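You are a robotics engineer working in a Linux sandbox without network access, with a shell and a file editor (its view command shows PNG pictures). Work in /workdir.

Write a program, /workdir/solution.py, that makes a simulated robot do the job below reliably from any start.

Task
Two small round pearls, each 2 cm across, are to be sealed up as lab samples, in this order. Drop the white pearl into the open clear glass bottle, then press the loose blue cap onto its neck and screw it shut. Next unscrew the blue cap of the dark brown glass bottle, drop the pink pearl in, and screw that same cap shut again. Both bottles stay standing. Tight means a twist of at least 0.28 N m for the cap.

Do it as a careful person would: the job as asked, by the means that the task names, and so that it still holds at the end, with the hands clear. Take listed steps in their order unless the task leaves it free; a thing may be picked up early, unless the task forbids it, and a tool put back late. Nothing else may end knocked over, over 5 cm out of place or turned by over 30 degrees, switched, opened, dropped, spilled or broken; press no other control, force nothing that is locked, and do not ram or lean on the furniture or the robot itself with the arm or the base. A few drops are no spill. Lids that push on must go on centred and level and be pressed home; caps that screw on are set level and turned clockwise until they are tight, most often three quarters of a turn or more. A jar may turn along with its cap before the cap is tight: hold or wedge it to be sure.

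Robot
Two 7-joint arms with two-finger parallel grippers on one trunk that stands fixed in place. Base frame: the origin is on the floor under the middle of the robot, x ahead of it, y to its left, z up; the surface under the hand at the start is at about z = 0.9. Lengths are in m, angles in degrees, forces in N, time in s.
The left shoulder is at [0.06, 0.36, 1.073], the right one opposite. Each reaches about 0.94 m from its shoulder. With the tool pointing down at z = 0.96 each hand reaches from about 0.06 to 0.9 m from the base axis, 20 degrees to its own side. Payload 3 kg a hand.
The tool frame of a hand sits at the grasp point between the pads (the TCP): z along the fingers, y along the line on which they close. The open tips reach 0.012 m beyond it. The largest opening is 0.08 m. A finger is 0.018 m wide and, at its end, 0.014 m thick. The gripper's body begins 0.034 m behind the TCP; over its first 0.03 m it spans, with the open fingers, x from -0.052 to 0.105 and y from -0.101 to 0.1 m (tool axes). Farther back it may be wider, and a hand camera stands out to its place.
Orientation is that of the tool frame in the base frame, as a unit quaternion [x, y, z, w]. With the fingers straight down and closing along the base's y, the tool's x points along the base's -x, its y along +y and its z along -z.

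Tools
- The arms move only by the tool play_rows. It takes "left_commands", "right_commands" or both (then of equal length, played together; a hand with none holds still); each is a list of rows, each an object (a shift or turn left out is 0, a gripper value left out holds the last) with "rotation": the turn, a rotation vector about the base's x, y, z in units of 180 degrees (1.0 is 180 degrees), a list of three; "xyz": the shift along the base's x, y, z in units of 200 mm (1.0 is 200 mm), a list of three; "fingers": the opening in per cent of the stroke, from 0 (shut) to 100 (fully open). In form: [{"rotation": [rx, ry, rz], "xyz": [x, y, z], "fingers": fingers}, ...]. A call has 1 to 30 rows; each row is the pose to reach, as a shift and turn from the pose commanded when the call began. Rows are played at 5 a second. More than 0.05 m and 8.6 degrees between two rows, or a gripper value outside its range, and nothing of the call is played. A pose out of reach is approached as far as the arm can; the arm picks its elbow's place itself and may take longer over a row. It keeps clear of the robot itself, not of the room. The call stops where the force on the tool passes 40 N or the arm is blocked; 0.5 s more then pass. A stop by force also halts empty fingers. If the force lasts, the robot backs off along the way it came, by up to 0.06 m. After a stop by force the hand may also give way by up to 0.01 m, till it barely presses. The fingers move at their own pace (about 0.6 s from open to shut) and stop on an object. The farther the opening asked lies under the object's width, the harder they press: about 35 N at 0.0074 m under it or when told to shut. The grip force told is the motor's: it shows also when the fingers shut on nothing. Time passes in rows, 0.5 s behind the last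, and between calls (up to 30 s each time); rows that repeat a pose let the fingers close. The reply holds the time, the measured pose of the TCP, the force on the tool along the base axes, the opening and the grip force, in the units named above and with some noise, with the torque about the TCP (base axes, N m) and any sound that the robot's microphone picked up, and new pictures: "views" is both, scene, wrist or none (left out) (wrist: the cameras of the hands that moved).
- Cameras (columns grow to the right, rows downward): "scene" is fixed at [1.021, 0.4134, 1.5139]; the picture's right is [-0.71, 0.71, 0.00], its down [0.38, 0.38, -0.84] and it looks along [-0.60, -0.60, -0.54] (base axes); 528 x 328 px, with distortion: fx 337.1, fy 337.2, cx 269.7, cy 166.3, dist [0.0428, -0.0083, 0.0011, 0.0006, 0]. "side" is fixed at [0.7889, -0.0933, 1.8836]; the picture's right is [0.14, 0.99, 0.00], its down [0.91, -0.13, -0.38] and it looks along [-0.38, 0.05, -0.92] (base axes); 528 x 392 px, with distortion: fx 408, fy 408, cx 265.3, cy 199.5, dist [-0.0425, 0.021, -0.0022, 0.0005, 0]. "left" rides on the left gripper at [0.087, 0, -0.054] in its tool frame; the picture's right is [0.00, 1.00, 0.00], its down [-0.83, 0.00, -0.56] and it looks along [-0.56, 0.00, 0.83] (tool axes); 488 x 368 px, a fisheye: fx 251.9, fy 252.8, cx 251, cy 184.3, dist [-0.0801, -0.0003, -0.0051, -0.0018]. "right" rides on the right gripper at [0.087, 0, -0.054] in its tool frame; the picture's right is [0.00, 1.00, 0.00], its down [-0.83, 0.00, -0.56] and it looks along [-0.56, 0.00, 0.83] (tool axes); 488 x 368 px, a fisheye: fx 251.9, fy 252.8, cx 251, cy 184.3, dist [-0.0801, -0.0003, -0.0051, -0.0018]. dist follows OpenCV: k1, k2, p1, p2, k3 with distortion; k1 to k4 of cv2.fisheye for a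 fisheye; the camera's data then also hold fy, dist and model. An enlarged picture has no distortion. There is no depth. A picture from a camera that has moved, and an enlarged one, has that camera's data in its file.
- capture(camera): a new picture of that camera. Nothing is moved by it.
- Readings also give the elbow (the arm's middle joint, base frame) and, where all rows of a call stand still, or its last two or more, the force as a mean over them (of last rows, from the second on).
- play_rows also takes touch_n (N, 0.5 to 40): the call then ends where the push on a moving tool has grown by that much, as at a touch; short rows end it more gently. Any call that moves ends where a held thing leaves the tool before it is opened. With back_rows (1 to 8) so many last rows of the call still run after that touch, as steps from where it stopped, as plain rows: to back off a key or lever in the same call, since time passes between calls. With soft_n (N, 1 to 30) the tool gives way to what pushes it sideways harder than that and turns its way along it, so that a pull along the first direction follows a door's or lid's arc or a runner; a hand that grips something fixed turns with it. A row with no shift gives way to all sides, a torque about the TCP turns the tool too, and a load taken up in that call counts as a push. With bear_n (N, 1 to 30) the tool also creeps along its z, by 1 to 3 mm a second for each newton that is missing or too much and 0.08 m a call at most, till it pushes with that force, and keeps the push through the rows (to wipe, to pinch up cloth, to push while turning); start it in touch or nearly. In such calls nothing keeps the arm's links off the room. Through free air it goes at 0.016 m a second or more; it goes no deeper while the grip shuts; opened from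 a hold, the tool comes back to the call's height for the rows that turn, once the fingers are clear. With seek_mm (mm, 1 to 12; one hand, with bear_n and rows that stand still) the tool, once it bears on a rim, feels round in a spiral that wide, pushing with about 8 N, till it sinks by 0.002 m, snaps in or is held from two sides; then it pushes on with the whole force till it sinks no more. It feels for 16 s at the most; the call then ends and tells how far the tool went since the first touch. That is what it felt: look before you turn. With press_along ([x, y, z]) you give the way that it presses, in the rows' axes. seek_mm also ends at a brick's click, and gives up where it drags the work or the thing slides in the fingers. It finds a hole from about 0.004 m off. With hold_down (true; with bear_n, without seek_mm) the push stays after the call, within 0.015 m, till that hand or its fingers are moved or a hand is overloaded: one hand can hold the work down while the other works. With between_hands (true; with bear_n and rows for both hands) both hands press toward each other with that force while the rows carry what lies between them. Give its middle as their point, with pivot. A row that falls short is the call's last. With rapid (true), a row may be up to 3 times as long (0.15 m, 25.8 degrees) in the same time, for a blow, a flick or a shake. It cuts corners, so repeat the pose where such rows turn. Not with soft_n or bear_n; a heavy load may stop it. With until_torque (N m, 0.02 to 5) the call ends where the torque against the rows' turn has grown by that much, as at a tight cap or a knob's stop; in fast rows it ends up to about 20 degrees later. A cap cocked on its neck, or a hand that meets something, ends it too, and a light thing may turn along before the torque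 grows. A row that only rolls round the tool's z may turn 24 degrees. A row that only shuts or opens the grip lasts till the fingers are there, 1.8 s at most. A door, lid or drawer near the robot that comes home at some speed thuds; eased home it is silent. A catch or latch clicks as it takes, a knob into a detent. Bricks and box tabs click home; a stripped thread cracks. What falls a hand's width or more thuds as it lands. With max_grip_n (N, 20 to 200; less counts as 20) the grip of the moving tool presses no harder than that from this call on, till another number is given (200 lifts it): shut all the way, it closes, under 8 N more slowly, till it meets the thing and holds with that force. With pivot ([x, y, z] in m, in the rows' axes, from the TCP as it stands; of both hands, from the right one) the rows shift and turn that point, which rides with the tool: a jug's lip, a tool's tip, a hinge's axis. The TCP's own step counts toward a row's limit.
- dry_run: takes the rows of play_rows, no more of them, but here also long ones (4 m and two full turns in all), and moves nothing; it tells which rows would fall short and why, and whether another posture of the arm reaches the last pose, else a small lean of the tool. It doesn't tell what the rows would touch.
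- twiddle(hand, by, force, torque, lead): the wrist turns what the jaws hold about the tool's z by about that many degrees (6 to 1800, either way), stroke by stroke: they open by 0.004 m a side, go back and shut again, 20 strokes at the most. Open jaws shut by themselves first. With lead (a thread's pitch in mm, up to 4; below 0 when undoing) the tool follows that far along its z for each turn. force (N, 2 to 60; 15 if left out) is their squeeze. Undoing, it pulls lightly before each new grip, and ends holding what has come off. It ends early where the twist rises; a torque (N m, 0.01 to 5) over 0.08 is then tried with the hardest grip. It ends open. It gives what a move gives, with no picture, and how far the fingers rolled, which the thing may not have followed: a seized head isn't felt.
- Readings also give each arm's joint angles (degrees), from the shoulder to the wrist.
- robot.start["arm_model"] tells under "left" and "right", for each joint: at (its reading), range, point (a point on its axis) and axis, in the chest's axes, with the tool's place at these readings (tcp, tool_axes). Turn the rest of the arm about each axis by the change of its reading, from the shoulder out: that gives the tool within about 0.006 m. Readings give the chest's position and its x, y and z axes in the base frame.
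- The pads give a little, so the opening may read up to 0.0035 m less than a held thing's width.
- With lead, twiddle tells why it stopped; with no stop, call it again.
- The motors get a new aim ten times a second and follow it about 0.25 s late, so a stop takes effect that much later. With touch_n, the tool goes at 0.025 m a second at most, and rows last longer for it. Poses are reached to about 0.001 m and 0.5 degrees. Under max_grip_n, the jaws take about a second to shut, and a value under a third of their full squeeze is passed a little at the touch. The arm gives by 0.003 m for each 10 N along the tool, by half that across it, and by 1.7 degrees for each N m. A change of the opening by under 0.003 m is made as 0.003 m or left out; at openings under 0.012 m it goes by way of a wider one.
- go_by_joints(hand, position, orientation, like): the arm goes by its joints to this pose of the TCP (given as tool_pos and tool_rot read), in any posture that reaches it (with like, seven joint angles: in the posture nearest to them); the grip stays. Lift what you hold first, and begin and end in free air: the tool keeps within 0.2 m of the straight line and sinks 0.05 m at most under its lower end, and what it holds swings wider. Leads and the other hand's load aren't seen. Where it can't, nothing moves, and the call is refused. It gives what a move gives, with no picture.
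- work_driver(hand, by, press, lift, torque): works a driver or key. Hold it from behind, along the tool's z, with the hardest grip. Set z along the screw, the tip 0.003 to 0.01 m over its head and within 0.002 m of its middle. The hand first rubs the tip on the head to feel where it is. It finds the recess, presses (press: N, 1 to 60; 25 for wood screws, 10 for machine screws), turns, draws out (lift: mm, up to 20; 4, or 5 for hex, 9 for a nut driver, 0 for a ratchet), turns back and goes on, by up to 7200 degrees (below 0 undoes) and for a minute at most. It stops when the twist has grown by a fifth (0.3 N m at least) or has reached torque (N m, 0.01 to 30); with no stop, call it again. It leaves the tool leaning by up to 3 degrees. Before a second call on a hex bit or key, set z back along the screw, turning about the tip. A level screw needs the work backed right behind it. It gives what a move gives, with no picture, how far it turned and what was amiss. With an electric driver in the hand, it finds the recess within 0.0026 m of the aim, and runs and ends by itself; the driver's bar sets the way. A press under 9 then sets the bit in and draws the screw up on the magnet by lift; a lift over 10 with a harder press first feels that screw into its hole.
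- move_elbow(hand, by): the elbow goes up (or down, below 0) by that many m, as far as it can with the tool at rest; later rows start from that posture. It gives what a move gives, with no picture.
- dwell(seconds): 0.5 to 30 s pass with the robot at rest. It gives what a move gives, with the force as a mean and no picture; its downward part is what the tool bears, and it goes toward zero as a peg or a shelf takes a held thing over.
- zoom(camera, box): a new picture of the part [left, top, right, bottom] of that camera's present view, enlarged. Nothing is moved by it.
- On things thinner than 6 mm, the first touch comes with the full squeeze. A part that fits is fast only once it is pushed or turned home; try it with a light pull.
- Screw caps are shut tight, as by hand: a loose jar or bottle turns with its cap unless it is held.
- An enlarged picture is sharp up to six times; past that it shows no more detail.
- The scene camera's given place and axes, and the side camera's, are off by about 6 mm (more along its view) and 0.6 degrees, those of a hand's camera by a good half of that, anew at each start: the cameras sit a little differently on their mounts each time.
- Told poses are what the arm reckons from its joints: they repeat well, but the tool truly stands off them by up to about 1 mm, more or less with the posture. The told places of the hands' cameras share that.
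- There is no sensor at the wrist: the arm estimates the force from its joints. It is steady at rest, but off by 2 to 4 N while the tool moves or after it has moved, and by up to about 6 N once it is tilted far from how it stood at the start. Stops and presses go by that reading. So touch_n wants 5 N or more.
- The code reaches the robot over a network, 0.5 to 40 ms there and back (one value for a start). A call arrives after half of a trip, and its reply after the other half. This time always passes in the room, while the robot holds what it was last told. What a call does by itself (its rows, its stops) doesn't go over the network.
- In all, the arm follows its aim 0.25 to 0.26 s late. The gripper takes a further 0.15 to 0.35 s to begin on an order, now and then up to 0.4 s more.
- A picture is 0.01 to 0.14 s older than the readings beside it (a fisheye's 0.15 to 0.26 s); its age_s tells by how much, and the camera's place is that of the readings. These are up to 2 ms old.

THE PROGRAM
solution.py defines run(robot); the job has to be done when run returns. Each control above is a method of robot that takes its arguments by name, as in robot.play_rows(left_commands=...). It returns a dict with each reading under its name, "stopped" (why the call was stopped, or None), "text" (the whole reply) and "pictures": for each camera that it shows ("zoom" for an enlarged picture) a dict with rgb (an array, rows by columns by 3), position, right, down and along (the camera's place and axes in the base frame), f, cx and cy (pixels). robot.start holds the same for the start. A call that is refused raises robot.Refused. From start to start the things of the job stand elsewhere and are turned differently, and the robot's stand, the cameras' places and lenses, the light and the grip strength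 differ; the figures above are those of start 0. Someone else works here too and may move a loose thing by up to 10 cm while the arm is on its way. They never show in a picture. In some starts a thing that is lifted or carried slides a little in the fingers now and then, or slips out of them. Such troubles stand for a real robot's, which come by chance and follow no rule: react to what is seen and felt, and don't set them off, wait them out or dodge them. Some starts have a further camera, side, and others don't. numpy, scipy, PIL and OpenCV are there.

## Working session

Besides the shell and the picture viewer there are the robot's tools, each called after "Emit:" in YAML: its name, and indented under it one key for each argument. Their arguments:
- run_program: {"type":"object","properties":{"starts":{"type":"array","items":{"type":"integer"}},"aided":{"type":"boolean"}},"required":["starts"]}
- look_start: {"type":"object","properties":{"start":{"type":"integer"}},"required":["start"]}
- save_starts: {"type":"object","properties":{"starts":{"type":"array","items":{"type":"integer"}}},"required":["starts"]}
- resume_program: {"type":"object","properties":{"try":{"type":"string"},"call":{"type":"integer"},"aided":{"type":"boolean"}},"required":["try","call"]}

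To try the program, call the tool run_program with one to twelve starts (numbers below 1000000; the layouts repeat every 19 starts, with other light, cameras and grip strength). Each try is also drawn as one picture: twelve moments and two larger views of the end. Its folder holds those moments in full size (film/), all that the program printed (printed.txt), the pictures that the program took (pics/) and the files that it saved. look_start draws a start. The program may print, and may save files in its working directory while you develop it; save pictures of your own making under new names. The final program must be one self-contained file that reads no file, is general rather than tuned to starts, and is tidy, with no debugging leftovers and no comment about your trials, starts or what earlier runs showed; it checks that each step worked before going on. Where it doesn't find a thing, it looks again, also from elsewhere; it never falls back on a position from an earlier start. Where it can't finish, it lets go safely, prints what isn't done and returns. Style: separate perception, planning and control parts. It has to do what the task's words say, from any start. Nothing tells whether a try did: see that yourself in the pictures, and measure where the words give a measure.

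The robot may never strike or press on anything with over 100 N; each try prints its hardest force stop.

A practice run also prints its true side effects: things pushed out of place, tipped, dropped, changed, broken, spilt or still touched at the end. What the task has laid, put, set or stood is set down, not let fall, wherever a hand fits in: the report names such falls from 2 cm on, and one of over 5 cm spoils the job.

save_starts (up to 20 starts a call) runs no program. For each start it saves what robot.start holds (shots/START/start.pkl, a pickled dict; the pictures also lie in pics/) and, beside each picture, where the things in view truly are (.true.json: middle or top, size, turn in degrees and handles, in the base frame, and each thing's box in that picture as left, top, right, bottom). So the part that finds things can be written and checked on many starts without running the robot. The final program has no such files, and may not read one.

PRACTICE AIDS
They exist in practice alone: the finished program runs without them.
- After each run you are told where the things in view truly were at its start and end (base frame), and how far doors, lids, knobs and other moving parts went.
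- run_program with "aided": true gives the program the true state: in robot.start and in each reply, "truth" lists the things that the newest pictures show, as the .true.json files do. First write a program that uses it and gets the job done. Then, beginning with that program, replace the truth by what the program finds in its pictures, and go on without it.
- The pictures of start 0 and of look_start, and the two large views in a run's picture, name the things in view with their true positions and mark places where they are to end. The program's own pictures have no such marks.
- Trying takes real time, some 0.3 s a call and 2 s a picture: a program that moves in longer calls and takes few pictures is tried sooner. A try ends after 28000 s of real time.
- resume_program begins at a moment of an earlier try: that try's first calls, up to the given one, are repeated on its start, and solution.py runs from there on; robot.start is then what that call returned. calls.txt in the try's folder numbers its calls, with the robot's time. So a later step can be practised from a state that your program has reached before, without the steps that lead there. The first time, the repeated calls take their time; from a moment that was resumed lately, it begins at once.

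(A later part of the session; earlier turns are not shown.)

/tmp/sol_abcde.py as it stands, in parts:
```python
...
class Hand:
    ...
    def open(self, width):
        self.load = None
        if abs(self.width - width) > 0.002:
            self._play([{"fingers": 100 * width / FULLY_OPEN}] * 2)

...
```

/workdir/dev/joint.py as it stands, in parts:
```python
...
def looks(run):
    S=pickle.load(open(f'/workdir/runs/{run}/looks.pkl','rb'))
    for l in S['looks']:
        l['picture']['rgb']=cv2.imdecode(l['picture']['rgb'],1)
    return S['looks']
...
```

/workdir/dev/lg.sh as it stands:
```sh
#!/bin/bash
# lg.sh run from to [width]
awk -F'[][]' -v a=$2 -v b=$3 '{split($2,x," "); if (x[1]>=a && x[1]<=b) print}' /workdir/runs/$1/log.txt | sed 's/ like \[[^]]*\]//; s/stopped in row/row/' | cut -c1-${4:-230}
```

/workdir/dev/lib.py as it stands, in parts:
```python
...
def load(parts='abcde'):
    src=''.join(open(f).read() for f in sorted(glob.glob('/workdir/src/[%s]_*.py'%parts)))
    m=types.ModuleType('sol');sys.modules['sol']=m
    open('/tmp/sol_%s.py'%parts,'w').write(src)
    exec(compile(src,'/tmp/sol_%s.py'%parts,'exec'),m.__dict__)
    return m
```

```bash
cd /workdir && dev/lg.sh 015_start3 140 235 220 | cut -c1-230
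```

```text
[141 147s] see cap exp [ 0.7111 -0.22  ] range 0.14 [ 0.7106 -0.2202] dz -0.1 true [0.71, -0.22, 0.913] tilt 0 ERR [ 0.6 -0.2]
[141 147s] << approach cost 2.3
[142 150s] pl r [0.7108, -0.2211, 0.9177] yaw 75.0 F [-1.3, 1.0, 0.4] Tz 0.47 -0.04 w 0.066 g 0.0 q [11, 30, 2, 100, -1, 51, -62]  {'touch_n': 10}   
[143 151s] pl r [0.7112, -0.2195, 0.9178] yaw 75.0 F [-1.7, 1.0, 0.3] Tz 0.43 -0.09 w 0.066 g 0.0 q [11, 30, 2, 100, -1, 50, -62]     
[144 152s] pl r [0.7103, -0.2203, 0.9181] yaw 75.0 F [-2.2, 1.5, 0.9] Tz 0.46 0.03 w 0.066 g 0.1 q [11, 30, 2, 100, -1, 51, -62]     
[145 153s] pl r [0.7103, -0.2202, 0.918] yaw 74.7 F [-2.0, 1.1, 1.3] Tz 0.42 0.07 w 0.0468 g 42.9 q [11, 30, 2, 100, -1, 51, -62]  {'max_grip_n': 200}   
[146 154s] pl r [0.7103, -0.2208, 0.9735] yaw 74.7 F [-1.7, 1.0, -0.8] Tz 0.43 -0.09 w 0.0468 g 42.9 q [11, 26, 2, 98, -1, 57, -62]     
[147 156s] pl r [0.7115, -0.221, 1.1157] yaw 74.7 F [-1.4, 1.2, 0.9] Tz 0.47 -0.15 w 0.0468 g 42.9 q [10, 20, 2, 85, -1, 75, -62]     
[147 156s] >> approach right clear bottle
[148 159s] go r [0.5689, -0.3987, 1.1157] yaw 144.7 F [0.0, 0.0, 1.4] Tz 0.45 -0.03 w 0.0468 g 43.2 q [-2, -8, -2, 121, 0, 67, -149]    
[150 160s] see mouth exp [ 0.569  -0.3983] range 0.16 [ 0.5687 -0.3977] dz -0.1 true [0.568, -0.398, 0.968] tilt 0 ERR [0.7 0.3]
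[151 161s] pl r [0.5678, -0.397, 1.0667] yaw 145.3 F [-1.8, -0.2, 0.4] Tz 0.42 -0.03 w 0.0468 g 43.4 q [-2, -6, -2, 126, 0, 60, -149]     
[151 161s] << approach cost 2.2
[151 161s] >> seat right clear bottle
[153 162s] inhand [ 0.5689 -0.3974  1.0613] tool [ 1.1 -0.4  0.4] lean -0.7 true [0.569, -0.397, 1.062] tilt 0
[154 163s] pl r [0.5686, -0.3973, 1.06] yaw 145.1 F [-1.0, -1.2, 0.3] Tz 0.47 -0.03 w 0.0468 g 43.2 q [-2, -6, -2, 127, -1, 58, -149]     
[155 164s] pl r [0.5682, -0.3984, 1.0603] yaw 144.7 F [-1.1, -0.7, -1.0] Tz 0.46 -0.13 w 0.0468 g 42.8 q [-2, -6, -2, 128, 0, 58, -149]     
[156 164s] pl r [0.5681, -0.3981, 1.06] yaw 144.8 F [-0.6, -0.1, -0.2] Tz 0.45 -0.11 w 0.0468 g 43.3 q [-2, -6, -2, 127, -1, 58, -148]     
[157 165s] pl r [0.5685, -0.3973, 1.0607] yaw 144.8 F [-0.6, -0.4, 0.2] Tz 0.46 -0.17 w 0.0468 g 43.1 q [-2, -6, -2, 127, 0, 58, -149]     
[158 166s] pl r [0.5684, -0.3972, 1.0597] yaw 144.8 F [-0.7, -0.6, 0.2] Tz 0.47 -0.07 w 0.0468 g 42.8 q [-2, -6, -2, 128, 0, 58, -149]     
[159 169s] pl r [0.5684, -0.3981, 1.0385] yaw 144.8 F [-2.7, 0.1, 11.8] Tz 0.54 -0.04 w 0.0468 g 43.0 q [-2, -5, -2, 129, -1, 54, -148]  {'bear_n': 12}   
[160 170s] pl r [0.5684, -0.3982, 1.0385] yaw 144.8 F [0.3, -0.4, 1.7] Tz 0.57 -0.06 w 0.06 g 0.1 q [-2, -5, -2, 129, -1, 55, -148]     
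[160 170s] >> stroke right
[161 172s] pl r [0.5693, -0.3974, 1.0307] yaw -179.8 F [0.3, 0.8, 1.2] Tz 0.57 -0.1 w 0.06 g 0.0 q [-1, -4, -3, 129, 0, 54, -184]     
[162 173s] pl r [0.5685, -0.3982, 1.0361] yaw -180.0 F [0.5, 1.5, 0.5] Tz 0.57 -0.06 w 0.06 g 0.1 q [-1, -4, -3, 129, 0, 55, -184]     
[163 175s] pl r [0.5685, -0.3982, 1.0361] yaw -180.0 F [0.8, 1.6, 0.9] Tz 0.58 -0.07 w 0.0464 g 43.2 q [-1, -4, -3, 129, 0, 55, -184]  {'max_grip_n': 200}   
[164 179s] pl r [0.5682, -0.3984, 1.0352] yaw 110.1 F [-5.2, 0.3, 9.3] Tz 0.37 -0.03 w 0.0464 g 43.1 q [-3, -4, -2, 129, 0, 55, -114]  {'bear_n': 10, 'until_torque': 0.6}   
[165 180s] << stroke 0.18 [('cap', [0.568, -0.398, 1.033], 90.0, 0), ('lab', [0.568, -0.398, 0.968], 35.0, 0)]
[165 180s] >> stroke right
[166 182s] pl r [0.5693, -0.3978, 1.0351] yaw 110.1 F [1.8, 2.0, -1.1] Tz 0.4 -0.02 w 0.0592 g 0.1 q [-3, -4, -2, 129, -1, 55, -114]     
[167 184s] pl r [0.568, -0.3953, 1.0359] yaw 179.7 F [-3.9, 7.6, 12.1] Tz 0.39 -0.06 w 0.0592 g 0.1 q [0, -4, -4, 129, -1, 56, -183]     
[168 185s] pl r [0.5689, -0.3966, 1.036] yaw 179.7 F [-3.6, 9.3, 11.6] Tz 0.32 -0.04 w 0.0592 g 0.1 q [0, -4, -4, 129, -1, 55, -183]     
[169 186s] pl r [0.5681, -0.401, 1.0314] yaw -179.8 F [-0.9, 1.8, 2.7] Tz 0.63 -0.07 w 0.06 g 0.1 q [-1, -4, -4, 129, 0, 55, -185]     
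[170 187s] pl r [0.5683, -0.3981, 1.0368] yaw 179.8 F [-1.2, 1.3, 1.6] Tz 0.59 -0.01 w 0.06 g 0.1 q [0, -4, -4, 129, 0, 55, -184]     
[171 187s] pl r [0.5692, -0.3973, 1.0357] yaw 179.8 F [-1.2, 1.3, 2.1] Tz 0.59 -0.16 w 0.06 g 0.1 q [0, -4, -4, 129, 0, 55, -184]     
[172 189s] pl r [0.5691, -0.398, 1.0352] yaw 179.8 F [-1.2, 0.3, 1.6] Tz 0.72 -0.02 w 0.0464 g 43.1 q [0, -4, -4, 129, 0, 55, -184]  {'max_grip_n': 200}   
[173 194s] pl r [0.5693, -0.3983, 1.0344] yaw 110.0 F [-4.9, -4.7, -1.4] Tz 0.79 -0.04 w 0.0464 g 43.4 q [-2, -4, -2, 129, 0, 55, -114]  {'until_torque': 0.6}   
[174 195s] << stroke -0.05 [('cap', [0.569, -0.398, 1.033], 89.0, 0), ('lab', [0.569, -0.398, 0.968], 36.0, 0)]
[174 195s] >> stroke right
[175 196s] pl r [0.5694, -0.3979, 1.0345] yaw 110.0 F [-3.4, -2.3, -1.6] Tz 0.59 -0.15 w 0.0604 g 0.0 q [-2, -4, -2, 129, 0, 55, -114]     
[176 199s] pl r [0.569, -0.397, 1.0362] yaw -180.0 F [-1.3, -0.7, 1.0] Tz 0.59 -0.03 w 0.0604 g 0.0 q [0, -4, -4, 129, 0, 56, -184]     
[177 199s] pl r [0.5685, -0.3979, 1.0363] yaw 179.7 F [-0.9, -0.9, 0.7] Tz 0.6 -0.03 w 0.0604 g 0.0 q [0, -4, -4, 129, 0, 56, -184]     
[178 201s] pl r [0.5685, -0.3984, 1.0364] yaw 179.7 F [-1.1, -0.7, 0.7] Tz 0.55 -0.16 w 0.0472 g 42.5 q [0, -4, -4, 129, 0, 55, -184]  {'max_grip_n': 200}   
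[179 206s] pl r [0.5685, -0.3984, 1.0356] yaw 110.0 F [-0.7, 1.3, 0.9] Tz 0.53 0.05 w 0.0472 g 42.8 q [-2, -4, -2, 129, 0, 55, -114]  {'until_torque': 0.6}   
[180 207s] << stroke 0.07 [('cap', [0.569, -0.398, 1.032], 20.0, 0), ('lab', [0.569, -0.398, 0.968], 36.0, 0)]
[180 207s] >> stroke right
[181 208s] pl r [0.5685, -0.3984, 1.0356] yaw 109.6 F [-0.6, 1.1, 1.2] Tz 0.53 0.03 w 0.06 g 0.2 q [-2, -4, -2, 129, 0, 55, -114]     
[182 210s] pl r [0.5681, -0.3975, 1.0357] yaw -179.8 F [-0.4, 0.7, 0.8] Tz 0.54 -0.12 w 0.06 g 0.0 q [0, -4, -5, 129, 0, 55, -184]     
[183 212s] pl r [0.5684, -0.3981, 1.0358] yaw -179.8 F [-0.9, 0.0, 0.3] Tz 0.55 -0.09 w 0.0464 g 42.6 q [0, -4, -5, 129, 0, 55, -184]  {'max_grip_n': 200}   
[184 216s] pl r [0.5687, -0.3978, 1.0348] yaw 110.3 F [-2.6, -3.6, -0.4] Tz 0.44 -0.07 w 0.0464 g 43.4 q [-2, -4, -2, 129, 0, 55, -114]  {'until_torque': 0.6}   
[185 218s] << stroke 0.08 [('cap', [0.569, -0.398, 1.031], -50.0, 0), ('lab', [0.569, -0.398, 0.968], 36.0, 0)]
[185 218s] >> stroke right
[186 219s] pl r [0.5687, -0.3978, 1.0347] yaw 110.3 F [-1.0, -1.5, -0.4] Tz 0.45 -0.08 w 0.0596 g 0.1 q [-2, -4, -2, 129, 0, 55, -114]     
[187 221s] pl r [0.569, -0.3972, 1.036] yaw 179.8 F [-0.7, 0.1, -0.2] Tz 0.45 -0.11 w 0.0596 g 0.0 q [1, -4, -5, 129, -1, 56, -183]     
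[188 223s] pl r [0.5685, -0.3981, 1.0364] yaw 179.8 F [-0.1, -1.9, -0.3] Tz 0.41 -0.17 w 0.046 g 42.7 q [1, -4, -5, 129, -1, 55, -183]  {'max_grip_n': 200}   
[189 227s] pl r [0.5684, -0.3978, 1.0354] yaw 109.7 F [-2.9, -2.9, 1.1] Tz 0.46 -0.02 w 0.046 g 43.5 q [-1, -4, -3, 129, 0, 55, -114]  {'until_torque': 0.6}   
[190 228s] << stroke 0.04 [('cap', [0.569, -0.397, 1.031], -120.0, 0), ('lab', [0.569, -0.397, 0.968], 36.0, 0)]
[190 228s] >> stroke right
[191 229s] pl r [0.5685, -0.3974, 1.0354] yaw 109.7 F [-2.4, 0.1, 1.0] Tz 0.45 -0.02 w 0.06 g 0.0 q [-1, -4, -3, 129, 0, 55, -114]     
[192 232s] pl r [0.5687, -0.3978, 1.0358] yaw 179.9 F [-3.4, 0.9, -0.7] Tz 0.47 -0.11 w 0.06 g 0.0 q [1, -4, -5, 129, -1, 56, -184]     
[193 234s] pl r [0.5686, -0.3981, 1.0358] yaw 179.9 F [-3.3, 0.4, -0.3] Tz 0.44 -0.16 w 0.0468 g 43.6 q [1, -4, -5, 129, 0, 56, -184]  {'max_grip_n': 200}   
[194 238s] pl r [0.5683, -0.3983, 1.0351] yaw 110.1 F [-1.6, -0.1, -0.3] Tz 0.34 0.01 w 0.0468 g 43.0 q [-1, -4, -3, 129, 0, 55, -114]  {'until_torque': 0.6}   
[195 239s] << stroke 0.10 [('cap', [0.568, -0.398, 1.03], 170.0, 0), ('lab', [0.569, -0.398, 0.968], 36.0, 0)]
[195 239s] >> stroke right
[196 240s] pl r [0.5689, -0.3975, 1.0351] yaw 110.2 F [-1.1, 1.1, 0.3] Tz 0.28 0.02 w 0.0596 g 0.0 q [-1, -4, -3, 129, 0, 55, -114]     
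[197 243s] pl r [0.5684, -0.3981, 1.0359] yaw 179.8 F [-0.7, -1.3, -1.3] Tz 0.26 -0.02 w 0.0596 g 0.0 q [1, -4, -6, 129, 0, 55, -184]     
[198 244s] pl r [0.5687, -0.3981, 1.0361] yaw 179.8 F [-0.8, -1.2, -1.0] Tz 0.29 0.0 w 0.0468 g 42.8 q [1, -4, -6, 129, 0, 55, -184]  {'max_grip_n': 200}   
[199 249s] pl r [0.5686, -0.3984, 1.0352] yaw 110.0 F [1.2, 1.6, 0.4] Tz 0.18 0.01 w 0.0468 g 43.3 q [-1, -4, -4, 129, 0, 55, -114]  {'until_torque': 0.6}   
[200 250s] << stroke 0.01 [('cap', [0.569, -0.398, 1.029], 100.0, 0), ('lab', [0.569, -0.398, 0.968], 36.0, 0)]
[200 250s] >> stroke right
[201 251s] pl r [0.5686, -0.3985, 1.0352] yaw 109.4 F [1.2, 1.3, 0.6] Tz 0.26 -0.12 w 0.06 g 0.0 q [-1, -4, -3, 129, 0, 55, -114]     
[202 254s] pl r [0.5685, -0.397, 1.0365] yaw -179.7 F [1.0, 0.7, 1.6] Tz 0.29 -0.12 w 0.06 g 0.0 q [2, -4, -6, 129, -1, 56, -184]     
[203 254s] pl r [0.5685, -0.3973, 1.0366] yaw -180.0 F [0.9, 0.7, 1.6] Tz 0.29 -0.11 w 0.06 g 0.1 q [2, -4, -6, 129, -1, 56, -184]     
[204 256s] pl r [0.5694, -0.3981, 1.036] yaw 179.7 F [-1.6, 0.2, 1.7] Tz 0.44 -0.04 w 0.046 g 43.0 q [2, -4, -6, 129, 0, 55, -184]  {'max_grip_n': 200}   
[205 260s] pl r [0.5694, -0.398, 1.0358] yaw 152.1 F [-2.4, 0.9, 1.1] Tz 0.88 -0.4 w 0.0456 g 42.2 q [1, -4, -5, 129, 0, 55, -156]  {'until_torque': 0.6}  STOP row 10 (right hand): the torque grew by the amount asked; th
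[206 261s] << stroke -0.35 [('cap', [0.569, -0.398, 1.029], 75.0, 0), ('lab', [0.569, -0.398, 0.968], 35.0, 0)]
[206 261s] >> stroke right
[207 262s] pl r [0.5695, -0.3981, 1.0358] yaw 152.7 F [-2.1, 0.2, 0.9] Tz 0.56 -0.14 w 0.0596 g 0.0 q [1, -4, -5, 129, -1, 56, -156]     
[208 264s] pl r [0.5686, -0.3986, 1.0356] yaw -180.0 F [-2.0, 0.3, 1.1] Tz 0.55 0.01 w 0.0596 g 0.2 q [2, -4, -6, 129, 0, 55, -184]     
[209 264s] pl r [0.5686, -0.3969, 1.0368] yaw 179.9 F [-2.5, 0.1, 0.0] Tz 0.58 -0.09 w 0.0596 g 0.1 q [2, -4, -6, 129, -1, 56, -184]     
[210 265s] pl r [0.5689, -0.3985, 1.0357] yaw 179.9 F [-2.1, 0.4, 0.2] Tz 0.55 -0.11 w 0.0596 g 0.1 q [2, -4, -6, 129, -1, 55, -184]     
[211 266s] pl r [0.5687, -0.3972, 1.0354] yaw 179.9 F [-1.9, 0.1, 0.0] Tz 0.54 -0.08 w 0.0596 g 0.0 q [2, -4, -6, 129, -1, 55, -184]     
[212 268s] pl r [0.5688, -0.3977, 1.0355] yaw 179.8 F [-2.1, -1.0, 0.3] Tz 0.55 -0.05 w 0.046 g 42.8 q [2, -4, -6, 129, -1, 55, -184]  {'max_grip_n': 200}   
[213 269s] pl r [0.5687, -0.3977, 1.0358] yaw 177.0 F [-1.1, -0.2, 1.0] Tz 0.75 -0.22 w 0.0456 g 42.2 q [2, -4, -6, 129, -1, 55, -181]  {'until_torque': 0.6}  STOP row 3 (right hand): the torque grew by the amount asked;
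[214 270s] << stroke -0.28 [('cap', [0.568, -0.397, 1.029], 74.0, 0), ('lab', [0.568, -0.398, 0.968], 34.0, 0)]
[214 270s] >> stroke right
[215 271s] pl r [0.5688, -0.3975, 1.0358] yaw 177.5 F [-2.4, 0.4, 0.9] Tz 0.56 0.05 w 0.0596 g 0.1 q [2, -4, -6, 129, -1, 55, -181]     
[216 272s] pl r [0.5688, -0.3975, 1.0358] yaw 179.8 F [-1.8, -0.4, 0.8] Tz 0.57 -0.06 w 0.0596 g 0.1 q [2, -4, -6, 129, -1, 55, -184]     
[217 273s] pl r [0.5688, -0.3976, 1.0358] yaw 179.8 F [-1.6, -0.4, 0.9] Tz 0.45 -0.13 w 0.0464 g 43.5 q [2, -4, -6, 129, -1, 55, -184]  {'max_grip_n': 200}   
[218 274s] pl r [0.5686, -0.3978, 1.0358] yaw 177.6 F [-0.3, -0.1, 0.1] Tz 0.45 -0.26 w 0.046 g 42.6 q [2, -4, -6, 129, 0, 55, -181]  {'until_torque': 0.6}  STOP row 3 (right hand): the torque grew by the amount asked; t
[219 275s] << stroke 0.04 [('cap', [0.567, -0.397, 1.029], 73.0, 0), ('lab', [0.567, -0.398, 0.968], 33.0, 0)]
[219 275s] >> stroke right
[220 276s] pl r [0.5687, -0.3976, 1.0358] yaw 177.6 F [-1.6, -0.3, 0.0] Tz 0.22 -0.09 w 0.06 g 0.0 q [2, -4, -6, 129, 0, 55, -181]     
[221 277s] pl r [0.5687, -0.3976, 1.0358] yaw 179.9 F [-2.0, 0.7, 0.1] Tz 0.21 -0.09 w 0.06 g 0.1 q [2, -4, -6, 129, 0, 55, -184]     
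[222 279s] pl r [0.5687, -0.3976, 1.0358] yaw -179.8 F [-2.1, 0.3, 0.2] Tz 0.24 -0.06 w 0.0464 g 43.1 q [2, -4, -6, 129, 0, 55, -184]  {'max_grip_n': 200}   
[223 280s] pl r [0.5688, -0.3979, 1.0359] yaw 177.8 F [-1.4, 1.4, -1.2] Tz 0.39 -0.3 w 0.0464 g 41.3 q [2, -4, -6, 129, 0, 55, -182]  {'until_torque': 0.6}  STOP row 3 (right hand): the torque grew by the amount asked; t
[224 281s] << stroke -0.11 [('cap', [0.567, -0.398, 1.029], 72.0, 0), ('lab', [0.567, -0.398, 0.968], 32.0, 0)]
[224 281s] >> stroke right
[225 282s] pl r [0.5688, -0.3977, 1.0359] yaw 178.3 F [-2.9, 1.6, -1.1] Tz 0.34 -0.06 w 0.06 g 0.1 q [2, -4, -6, 129, 0, 55, -182]     
[226 283s] pl r [0.5688, -0.3977, 1.0359] yaw 179.8 F [-3.6, 1.1, -1.5] Tz 0.36 -0.15 w 0.06 g 0.1 q [2, -4, -6, 129, 0, 55, -184]     
[227 285s] pl r [0.5689, -0.3977, 1.0359] yaw 179.8 F [-3.6, 0.9, -1.3] Tz 0.32 -0.19 w 0.0464 g 42.8 q [2, -4, -6, 129, 0, 55, -184]  {'max_grip_n': 200}   
[228 286s] pl r [0.5689, -0.3981, 1.036] yaw 176.8 F [-1.7, -0.8, -1.2] Tz 0.54 -0.23 w 0.0464 g 42.5 q [2, -4, -6, 129, 0, 55, -181]  {'until_torque': 0.6}  STOP row 3 (right hand): the torque grew by the amount asked; 
[229 287s] << stroke -0.18 [('cap', [0.566, -0.398, 1.029], 70.0, 0), ('lab', [0.566, -0.398, 0.968], 31.0, 0)]
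[229 287s] >> stroke right
[230 289s] pl r [0.5689, -0.3979, 1.036] yaw 177.5 F [-2.1, -0.3, -1.6] Tz 0.42 0.01 w 0.06 g 0.0 q [2, -4, -6, 129, 0, 55, -182]     
[231 289s] pl r [0.5689, -0.3979, 1.036] yaw 179.8 F [-2.2, 0.5, -2.2] Tz 0.42 -0.03 w 0.06 g 0.0 q [2, -4, -6, 129, 0, 55, -184]     
[232 291s] pl r [0.5689, -0.3979, 1.036] yaw 179.8 F [-2.2, 0.5, -2.3] Tz 0.42 -0.03 w 0.0468 g 42.4 q [2, -4, -6, 129, 0, 55, -184]  {'max_grip_n': 200}   
[233 292s] pl r [0.5688, -0.3981, 1.036] yaw 177.6 F [-2.4, 0.9, -0.6] Tz 0.52 -0.06 w 0.0464 g 42.1 q [2, -4, -6, 129, 0, 55, -182]  {'until_torque': 0.6}  STOP row 3 (right hand): the torque grew by the amount asked; t
[234 293s] << stroke -0.09 [('cap', [0.566, -0.398, 1.029], 69.0, 0), ('lab', [0.566, -0.398, 0.968], 29.0, 0)]
[234 293s] >> stroke right
[235 295s] pl r [0.5688, -0.398, 1.036] yaw 177.7 F [-3.2, 0.8, -0.6] Tz 0.5 0.01 w 0.0596 g 0.0 q [2, -4, -6, 129, 0, 55, -182]     
```

```bash
cd /workdir && ls runs/016_start3 runs/016_start3/pics; cat runs/016_start3/printed.txt; cd dev; python3 - <<'E'
import pickle
st=pickle.load(open('/workdir/runs/015_start3/looks.pkl','rb'))
for s in st['seen']:
    if 157<=s[0]<=176 and s[2][1]<-0.3: print(s)
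E
```

```text
runs/016_start3:
calls.txt
film
film.png
pics
printed.txt
solution.py

runs/016_start3/pics:
194_left.json
194_left.png
195_right.json
195_right.png
198_left.json
198_left.png
199_right.json
199_right.png
200_zoom.json
200_zoom.png
201_zoom.json
201_zoom.png
['arm_model', 'chest axes', 'chest position', 'left_elbow', 'left_ft_torque', 'left_grasp_force', 'left_joint angles', 'left_mean force', 'left_tool_pos', 'left_tool_rot', 'left_width', 'left_wrist_force', 'pictures', "right joints allow a turn about the tool's z of", 'right_elbow', 'right_ft_torque', 'right_grasp_force', 'right_joint angles', 'right_mean force', 'right_tool_pos', 'right_tool_rot', 'right_width', 'right_wrist_force', 'stopped', 'text', 'time_s', 'truth']
start [0.5694, -0.3977, 1.0353] [1.8, 2.0, -1.1] [-0.22, -0.28, -0.02] 0.0592 [-7.4, -5.8, 2.6] None [([0.563, -0.4, 1.033], 90.0, 1)]
swing [0.568, -0.3953, 1.0359] [-4.4, 6.2, 12.2] [-0.33, -0.16, -0.05] 0.0592 [-2.6, -11.6, 1.3] None [([0.568, -0.402, 1.034], 160.0, 1)]
dwell [0.5681, -0.3953, 1.0359] [-4.1, 6.2, 11.8] [-0.33, -0.17, -0.07] 0.0592 [-2.9, -11.2, 1.3] None [([0.568, -0.402, 1.034], 160.0, 1)]
(157, 'coin pearl', [0.569, -0.41, 0.911], 0, 148.0)
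(157, 'lab bottle', [0.568, -0.398, 0.968], 0, 35.0)
(157, 'cap', [0.569, -0.397, 1.056], 1, 160.0)
(158, 'coin pearl', [0.569, -0.41, 0.911], 0, 148.0)
(158, 'lab bottle', [0.568, -0.398, 0.968], 0, 35.0)
(158, 'cap', [0.569, -0.397, 1.055], 1, 160.0)
(159, 'coin pearl', [0.569, -0.41, 0.911], 0, 148.0)
(159, 'lab bottle', [0.568, -0.398, 0.968], 0, 35.0)
(159, 'cap', [0.568, -0.398, 1.033], 0, 160.0)
(160, 'coin pearl', [0.569, -0.41, 0.911], 0, 148.0)
(160, 'lab bottle', [0.568, -0.398, 0.968], 0, 35.0)
(160, 'cap', [0.568, -0.398, 1.033], 0, 160.0)
(161, 'coin pearl', [0.569, -0.41, 0.911], 0, 148.0)
(161, 'lab bottle', [0.568, -0.398, 0.968], 0, 35.0)
(161, 'cap', [0.568, -0.398, 1.033], 0, 160.0)
(162, 'coin pearl', [0.569, -0.41, 0.911], 0, 148.0)
(162, 'lab bottle', [0.568, -0.398, 0.968], 0, 35.0)
(162, 'cap', [0.568, -0.398, 1.033], 0, 160.0)
(163, 'coin pearl', [0.569, -0.41, 0.911], 0, 148.0)
(163, 'lab bottle', [0.568, -0.398, 0.968], 0, 35.0)
(163, 'cap', [0.568, -0.398, 1.033], 0, 160.0)
(164, 'coin pearl', [0.569, -0.41, 0.911], 0, 148.0)
(164, 'lab bottle', [0.568, -0.398, 0.968], 0, 35.0)
(164, 'cap', [0.568, -0.398, 1.033], 0, 90.0)
(165, 'coin pearl', [0.569, -0.41, 0.911], 0, 148.0)
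(165, 'lab bottle', [0.568, -0.398, 0.968], 0, 35.0)
(165, 'cap', [0.568, -0.398, 1.033], 0, 90.0)
(166, 'coin pearl', [0.567, -0.411, 0.912], 1, 149.0)
(166, 'lab bottle', [0.564, -0.4, 0.969], 1, 35.0)
(166, 'cap', [0.563, -0.4, 1.033], 1, 90.0)
(167, 'coin pearl', [0.567, -0.411, 0.911], 1, 149.0)
(167, 'lab bottle', [0.567, -0.4, 0.969], 1, 35.0)
(167, 'cap', [0.568, -0.402, 1.034], 1, 160.0)
(168, 'coin pearl', [0.567, -0.412, 0.912], 2, 149.0)
(168, 'lab bottle', [0.567, -0.401, 0.969], 2, 35.0)
(168, 'cap', [0.568, -0.403, 1.034], 2, 160.0)
(169, 'coin pearl', [0.57, -0.41, 0.911], 1, 149.0)
(169, 'lab bottle', [0.569, -0.398, 0.968], 1, 35.0)
(169, 'cap', [0.57, -0.399, 1.034], 1, 156.0)
(170, 'coin pearl', [0.57, -0.41, 0.911], 1, 149.0)
(170, 'lab bottle', [0.569, -0.399, 0.968], 1, 35.0)
(170, 'cap', [0.57, -0.4, 1.034], 1, 156.0)
(171, 'coin pearl', [0.57, -0.41, 0.911], 1, 149.0)
(171, 'lab bottle', [0.569, -0.399, 0.968], 1, 35.0)
(171, 'cap', [0.57, -0.399, 1.034], 1, 156.0)
(172, 'coin pearl', [0.57, -0.41, 0.911], 0, 149.0)
(172, 'lab bottle', [0.569, -0.398, 0.968], 0, 36.0)
(172, 'cap', [0.569, -0.398, 1.034], 1, 159.0)
(173, 'coin pearl', [0.57, -0.41, 0.911], 0, 149.0)
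(173, 'lab bottle', [0.569, -0.398, 0.968], 0, 36.0)
(173, 'cap', [0.569, -0.398, 1.033], 0, 89.0)
(174, 'coin pearl', [0.57, -0.41, 0.911], 0, 149.0)
(174, 'lab bottle', [0.569, -0.398, 0.968], 0, 36.0)
(174, 'cap', [0.569, -0.398, 1.033], 0, 89.0)
(175, 'coin pearl', [0.57, -0.41, 0.911], 0, 149.0)
(175, 'lab bottle', [0.569, -0.398, 0.968], 0, 36.0)
(175, 'cap', [0.569, -0.398, 1.033], 0, 89.0)
(176, 'coin pearl', [0.57, -0.41, 0.911], 0, 149.0)
(176, 'lab bottle', [0.569, -0.398, 0.968], 0, 36.0)
(176, 'cap', [0.569, -0.398, 1.033], 0, 89.0)
```

View /workdir/view/a.png

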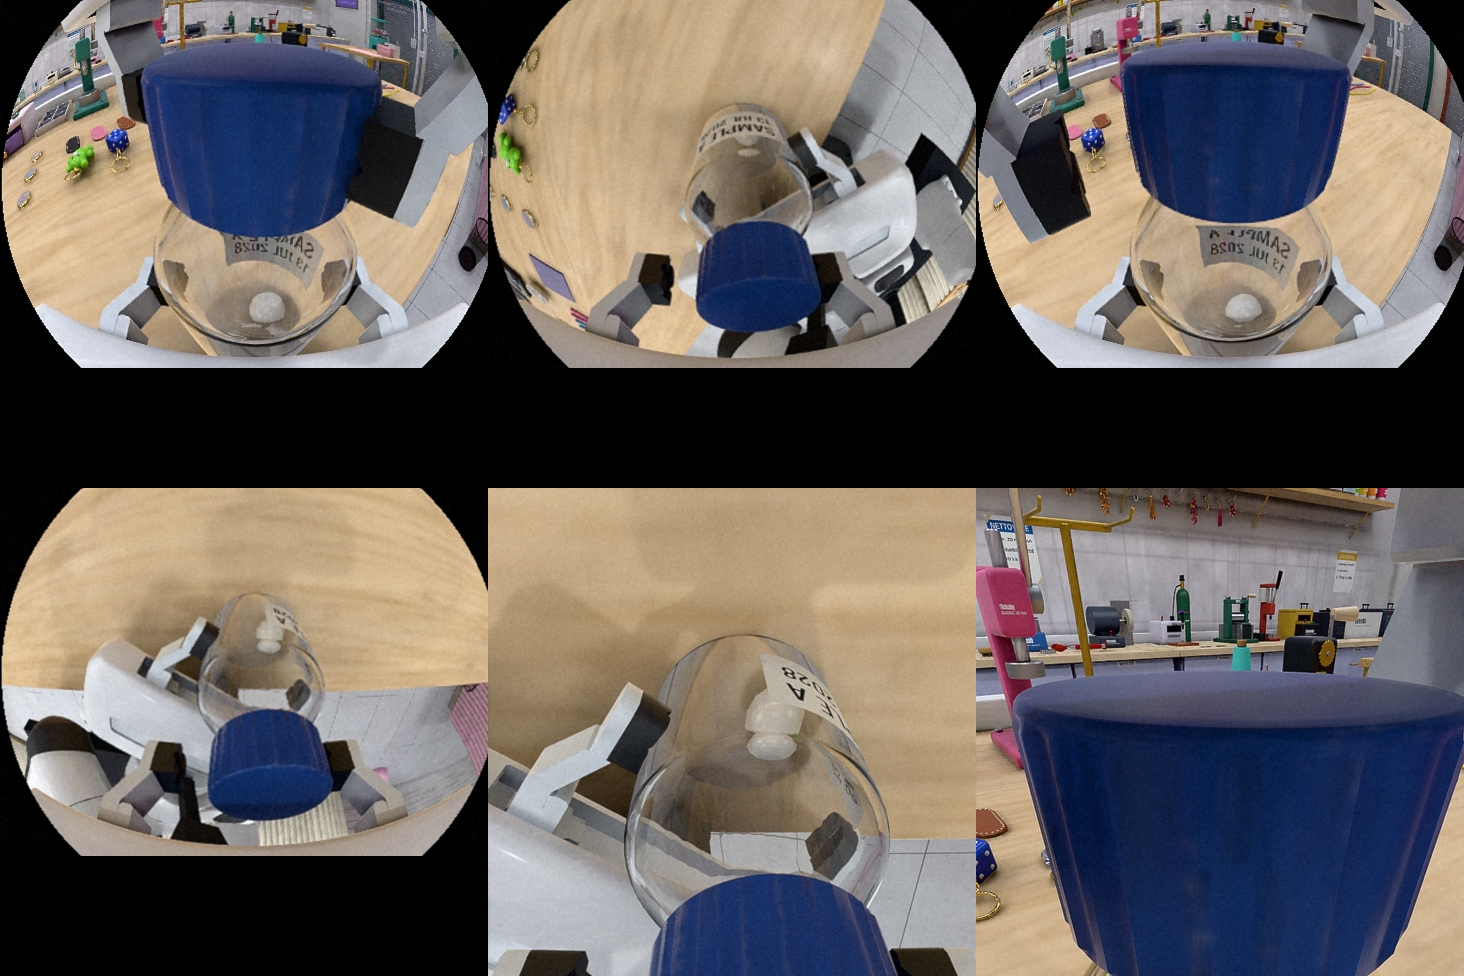

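```bash
cd /workdir && for r in 005 006 007 008 009; do echo == $r; wc -l runs/${r}_*/printed.txt; done; cut -c1-200 runs/007_start10/printed.txt | tail -70
```

```text
== 005
41 runs/005_start10/printed.txt
== 006
68 runs/006_start10/printed.txt
== 007
90 runs/007_start10/printed.txt
== 008
42 runs/008_start10/printed.txt
== 009
60 runs/009_start10/printed.txt
rows r 60.0 [0.5424, -0.161, 1.0354] yaw 71.0 F [-1.2, -0.1, -0.9] T [0.02, -0.13, 0.11] w 0.0472 g 28.1 q [18, -2, 4, 126, -1, 56, -48] 
   truth lab bottle [0.543, -0.162, 0.968] -90.0 0
   truth cap [0.543, -0.162, 1.033] 161.0 0
rows r 61.8 [0.5424, -0.1616, 1.0372] yaw 71.0 F [0.9, 0.2, -6.6] T [0.03, 0.03, 0.01] w 0.0472 g 27.6 q [18, -2, 4, 126, -1, 57, -48] {}
rows r 64.1 [0.5424, -0.1611, 1.0357] yaw 71.0 F [0.9, -0.6, -1.7] T [0.12, 0.15, 0.1] w 0.0562 g 0.0 q [18, -2, 4, 126, -1, 56, -48] {}
rows r 65.4 [0.5424, -0.1613, 1.0404] yaw 141.5 F [1.0, 0.1, -1.4] T [0.09, 0.07, 0.15] w 0.0562 g 0.0 q [19, -3, 3, 127, -1, 56, -118] {}
rows r 66.1 [0.5429, -0.1609, 1.037] yaw 139.7 F [0.8, -0.1, -0.7] T [0.22, 0.22, 0.26] w 0.0562 g 0.0 q [19, -2, 3, 126, 0, 56, -117] {}
rows r 67.9 [0.5429, -0.161, 1.037] yaw 139.3 F [-0.7, -0.1, -0.1] T [0.22, 0.04, 0.24] w 0.0464 g 28.4 q [19, -2, 3, 126, 0, 56, -117] {}
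rows l 71.2 [0.5416, -0.1545, 0.9564] yaw 104.6 F [1.8, 2.1, 0.3] T [-0.04, 0.11, -0.23] w 0.0675 g 28.3 q [4, 35, 40, 112, 128, 39, 14] {}
rows r 71.2 [0.5425, -0.1614, 1.0362] yaw 69.6 F [0.9, 2.0, -1.2] T [-0.05, 0.19, 0.35] w 0.0464 g 27.9 q [18, -2, 5, 127, 0, 55, -47] 
   truth lab bottle [0.543, -0.162, 0.968] -90.0 0
   truth cap [0.543, -0.162, 1.032] 92.0 0
rows r 73.7 [0.5425, -0.1614, 1.0362] yaw 69.2 F [-0.4, 0.8, -2.4] T [0.1, -0.01, 0.22] w 0.0562 g 0.1 q [18, -2, 5, 127, 0, 55, -47] {}
rows r 75.0 [0.5427, -0.1611, 1.0362] yaw 139.7 F [0.2, 0.0, 0.4] T [0.13, 0.0, 0.26] w 0.0562 g 0.0 q [18, -2, 4, 126, 0, 56, -117] {}
rows r 75.7 [0.5428, -0.1611, 1.0374] yaw 139.5 F [0.2, 0.0, -1.2] T [0.03, -0.02, 0.23] w 0.0562 g 0.0 q [18, -2, 4, 126, 0, 56, -117] {}
rows r 77.4 [0.5427, -0.1611, 1.0374] yaw 139.8 F [0.6, -1.4, -0.5] T [0.22, 0.07, 0.2] w 0.0464 g 28.1 q [18, -2, 4, 126, 0, 56, -118] {}
rows l 81.9 [0.5417, -0.1547, 0.9569] yaw 104.6 F [1.0, 0.5, 1.6] T [-0.14, 0.2, -0.19] w 0.0675 g 28.3 q [4, 35, 40, 112, 128, 39, 14] {}
rows r 81.9 [0.5428, -0.1613, 1.0372] yaw 69.8 F [0.2, 0.7, -2.6] T [0.04, 0.0, 0.11] w 0.0464 g 27.8 q [17, -2, 5, 126, 0, 56, -48] 
   truth lab bottle [0.543, -0.162, 0.969] -90.0 0
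   truth cap [0.543, -0.162, 1.032] 21.0 0
rows r 85.1 [0.543, -0.1612, 1.0376] yaw 69.8 F [0.6, -2.2, -0.8] T [0.3, 0.09, 0.11] w 0.0562 g 0.1 q [17, -2, 5, 126, 0, 56, -48] {}
rows r 86.4 [0.5432, -0.1613, 1.0376] yaw 140.1 F [-0.1, 0.6, -1.8] T [-0.07, -0.07, 0.08] w 0.0562 g 0.1 q [18, -2, 4, 126, 0, 56, -118] {}
rows r 87.1 [0.5432, -0.1615, 1.0363] yaw 139.8 F [0.2, -1.8, 0.6] T [0.18, 0.09, -0.04] w 0.0562 g 0.1 q [18, -2, 4, 126, 1, 56, -118] {}
rows r 89.3 [0.5433, -0.1616, 1.0363] yaw 139.8 F [-0.7, -2.3, 0.9] T [0.21, -0.03, -0.06] w 0.0468 g 28.2 q [18, -2, 4, 126, 1, 56, -118] {}
rows l 90.3 [0.5416, -0.1547, 0.9562] yaw 104.8 F [3.0, 0.7, 0.4] T [-0.02, 0.19, -0.29] w 0.0675 g 27.7 q [4, 35, 40, 112, 128, 39, 14] {'stopped': 'stopped in row 3 (right hand): the torque grew by 
rows r 90.3 [0.5433, -0.1617, 1.0362] yaw 134.6 F [0.0, 0.0, -2.5] T [0.09, 0.04, 0.14] w 0.0468 g 27.6 q [18, -2, 4, 126, 1, 56, -113] 
   truth lab bottle [0.543, -0.162, 0.968] -90.0 0
   truth cap [0.543, -0.162, 1.031] 16.0 0
rows l 92.4 [0.5416, -0.1547, 0.9562] yaw 104.7 F [3.0, 0.7, 0.2] T [-0.02, 0.19, -0.33] w 0.0675 g 28.1 q [4, 35, 40, 112, 128, 39, 14] {}
rows r 92.4 [0.5432, -0.1616, 1.0362] yaw 133.1 F [1.3, -1.8, -1.2] T [0.15, 0.24, 0.23] w 0.0468 g 28.3 q [18, -2, 4, 126, 1, 56, -111] 
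   truth lab bottle [0.543, -0.162, 0.968] -90.0 0
   truth cap [0.543, -0.162, 1.031] 15.0 0
rows l 94.5 [0.5416, -0.1547, 0.9562] yaw 104.7 F [3.0, 0.7, 0.3] T [-0.02, 0.18, -0.33] w 0.0675 g 27.8 q [4, 35, 40, 112, 128, 39, 14] {}
rows r 94.5 [0.5432, -0.1617, 1.0362] yaw 131.0 F [0.2, 1.2, -0.3] T [0.01, 0.03, 0.27] w 0.0468 g 28.4 q [18, -2, 4, 126, 1, 56, -109] 
   truth lab bottle [0.543, -0.162, 0.968] -90.0 0
   truth cap [0.543, -0.162, 1.031] 12.0 0
rows l 96.6 [0.5416, -0.1547, 0.9562] yaw 104.7 F [3.3, 0.8, 0.2] T [-0.03, 0.2, -0.35] w 0.0675 g 27.6 q [4, 35, 40, 112, 128, 39, 14] {}
rows r 96.6 [0.5432, -0.1617, 1.0361] yaw 128.8 F [0.0, 0.3, -1.5] T [0.01, 0.08, 0.31] w 0.0468 g 27.9 q [18, -2, 5, 126, 1, 56, -107] 
   truth lab bottle [0.543, -0.162, 0.968] -90.0 0
   truth cap [0.543, -0.162, 1.031] 10.0 0
rows l 98.7 [0.5416, -0.1547, 0.9562] yaw 104.7 F [3.1, 0.9, 0.2] T [-0.04, 0.19, -0.33] w 0.0675 g 27.7 q [4, 35, 40, 112, 128, 39, 14] {}
rows r 98.7 [0.5432, -0.1617, 1.0361] yaw 127.0 F [-0.4, -0.8, -1.9] T [0.0, 0.07, 0.13] w 0.0468 g 28.2 q [18, -2, 5, 126, 1, 56, -105] 
   truth lab bottle [0.543, -0.162, 0.968] -90.0 0
   truth cap [0.543, -0.162, 1.031] 8.0 0
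rows l 100.8 [0.5416, -0.1547, 0.9562] yaw 104.7 F [3.1, 0.8, 0.1] T [-0.05, 0.18, -0.33] w 0.0675 g 27.8 q [4, 35, 40, 112, 128, 39, 14] {}
rows r 100.8 [0.5431, -0.1617, 1.0361] yaw 124.8 F [0.4, -0.1, -0.1] T [-0.01, 0.1, 0.25] w 0.0468 g 28.3 q [18, -2, 5, 126, 1, 56, -103] 
   truth lab bottle [0.543, -0.162, 0.968] -90.0 0
   truth cap [0.543, -0.162, 1.031] 6.0 0
rows l 102.9 [0.5416, -0.1547, 0.9562] yaw 104.7 F [3.2, 0.7, 0.4] T [-0.03, 0.19, -0.35] w 0.0675 g 28.2 q [4, 35, 40, 112, 128, 39, 14] {}
rows r 102.9 [0.5431, -0.1617, 1.0361] yaw 123.0 F [0.2, 1.2, -0.1] T [-0.09, 0.16, 0.25] w 0.0468 g 27.7 q [18, -2, 5, 127, 1, 56, -101] 
   truth lab bottle [0.543, -0.162, 0.968] -90.0 0
   truth cap [0.543, -0.162, 1.031] 4.0 0
rows l 105.0 [0.5416, -0.1547, 0.9562] yaw 104.7 F [3.0, 0.8, 0.3] T [-0.04, 0.18, -0.32] w 0.0675 g 28.2 q [4, 35, 40, 112, 128, 39, 14] {}
rows r 105.0 [0.5431, -0.1618, 1.036] yaw 120.9 F [-0.2, 0.5, 0.4] T [0.0, 0.08, 0.26] w 0.0468 g 27.9 q [17, -2, 5, 127, 1, 56, -99] 
   truth lab bottle [0.543, -0.162, 0.968] -90.0 0
   truth cap [0.543, -0.162, 1.031] 2.0 0
rows l 107.1 [0.5416, -0.1547, 0.9562] yaw 104.7 F [3.3, 0.8, 0.3] T [-0.04, 0.19, -0.34] w 0.0675 g 28.2 q [4, 35, 40, 112, 128, 39, 14] {}
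rows r 107.1 [0.5431, -0.1618, 1.036] yaw 119.1 F [-0.7, 0.3, -1.6] T [-0.09, -0.01, 0.32] w 0.0468 g 28.3 q [17, -2, 5, 127, 1, 56, -97] 
   truth lab bottle [0.543, -0.162, 0.968] -90.0 0
   truth cap [0.543, -0.162, 1.031] 1.0 0
rows l 109.2 [0.5416, -0.1547, 0.9562] yaw 104.7 F [3.1, 0.6, 0.2] T [-0.05, 0.18, -0.33] w 0.0675 g 27.7 q [4, 35, 40, 112, 128, 39, 14] {}
rows r 109.2 [0.5431, -0.1618, 1.036] yaw 116.8 F [-0.9, 0.5, 0.7] T [0.06, -0.05, 0.23] w 0.0468 g 28.3 q [17, -2, 5, 127, 1, 56, -95] 
   truth lab bottle [0.543, -0.162, 0.968] -90.0 0
   truth cap [0.543, -0.162, 1.031] -2.0 0
rows l 111.3 [0.5416, -0.1547, 0.9562] yaw 104.7 F [3.1, 0.9, 0.3] T [-0.05, 0.19, -0.33] w 0.0675 g 28.0 q [4, 35, 40, 112, 128, 39, 14] {}
rows r 111.3 [0.543, -0.1618, 1.036] yaw 115.2 F [-1.4, -0.9, -1.2] T [0.18, -0.01, 0.23] w 0.0468 g 27.7 q [17, -2, 5, 127, 1, 56, -93] 
   truth lab bottle [0.543, -0.162, 0.968] -90.0 0
   truth cap [0.543, -0.162, 1.031] -4.0 0
   truth lab bottle [0.543, -0.162, 0.968] -90.0 0
   truth cap [0.543, -0.162, 1.031] -4.0 0
```

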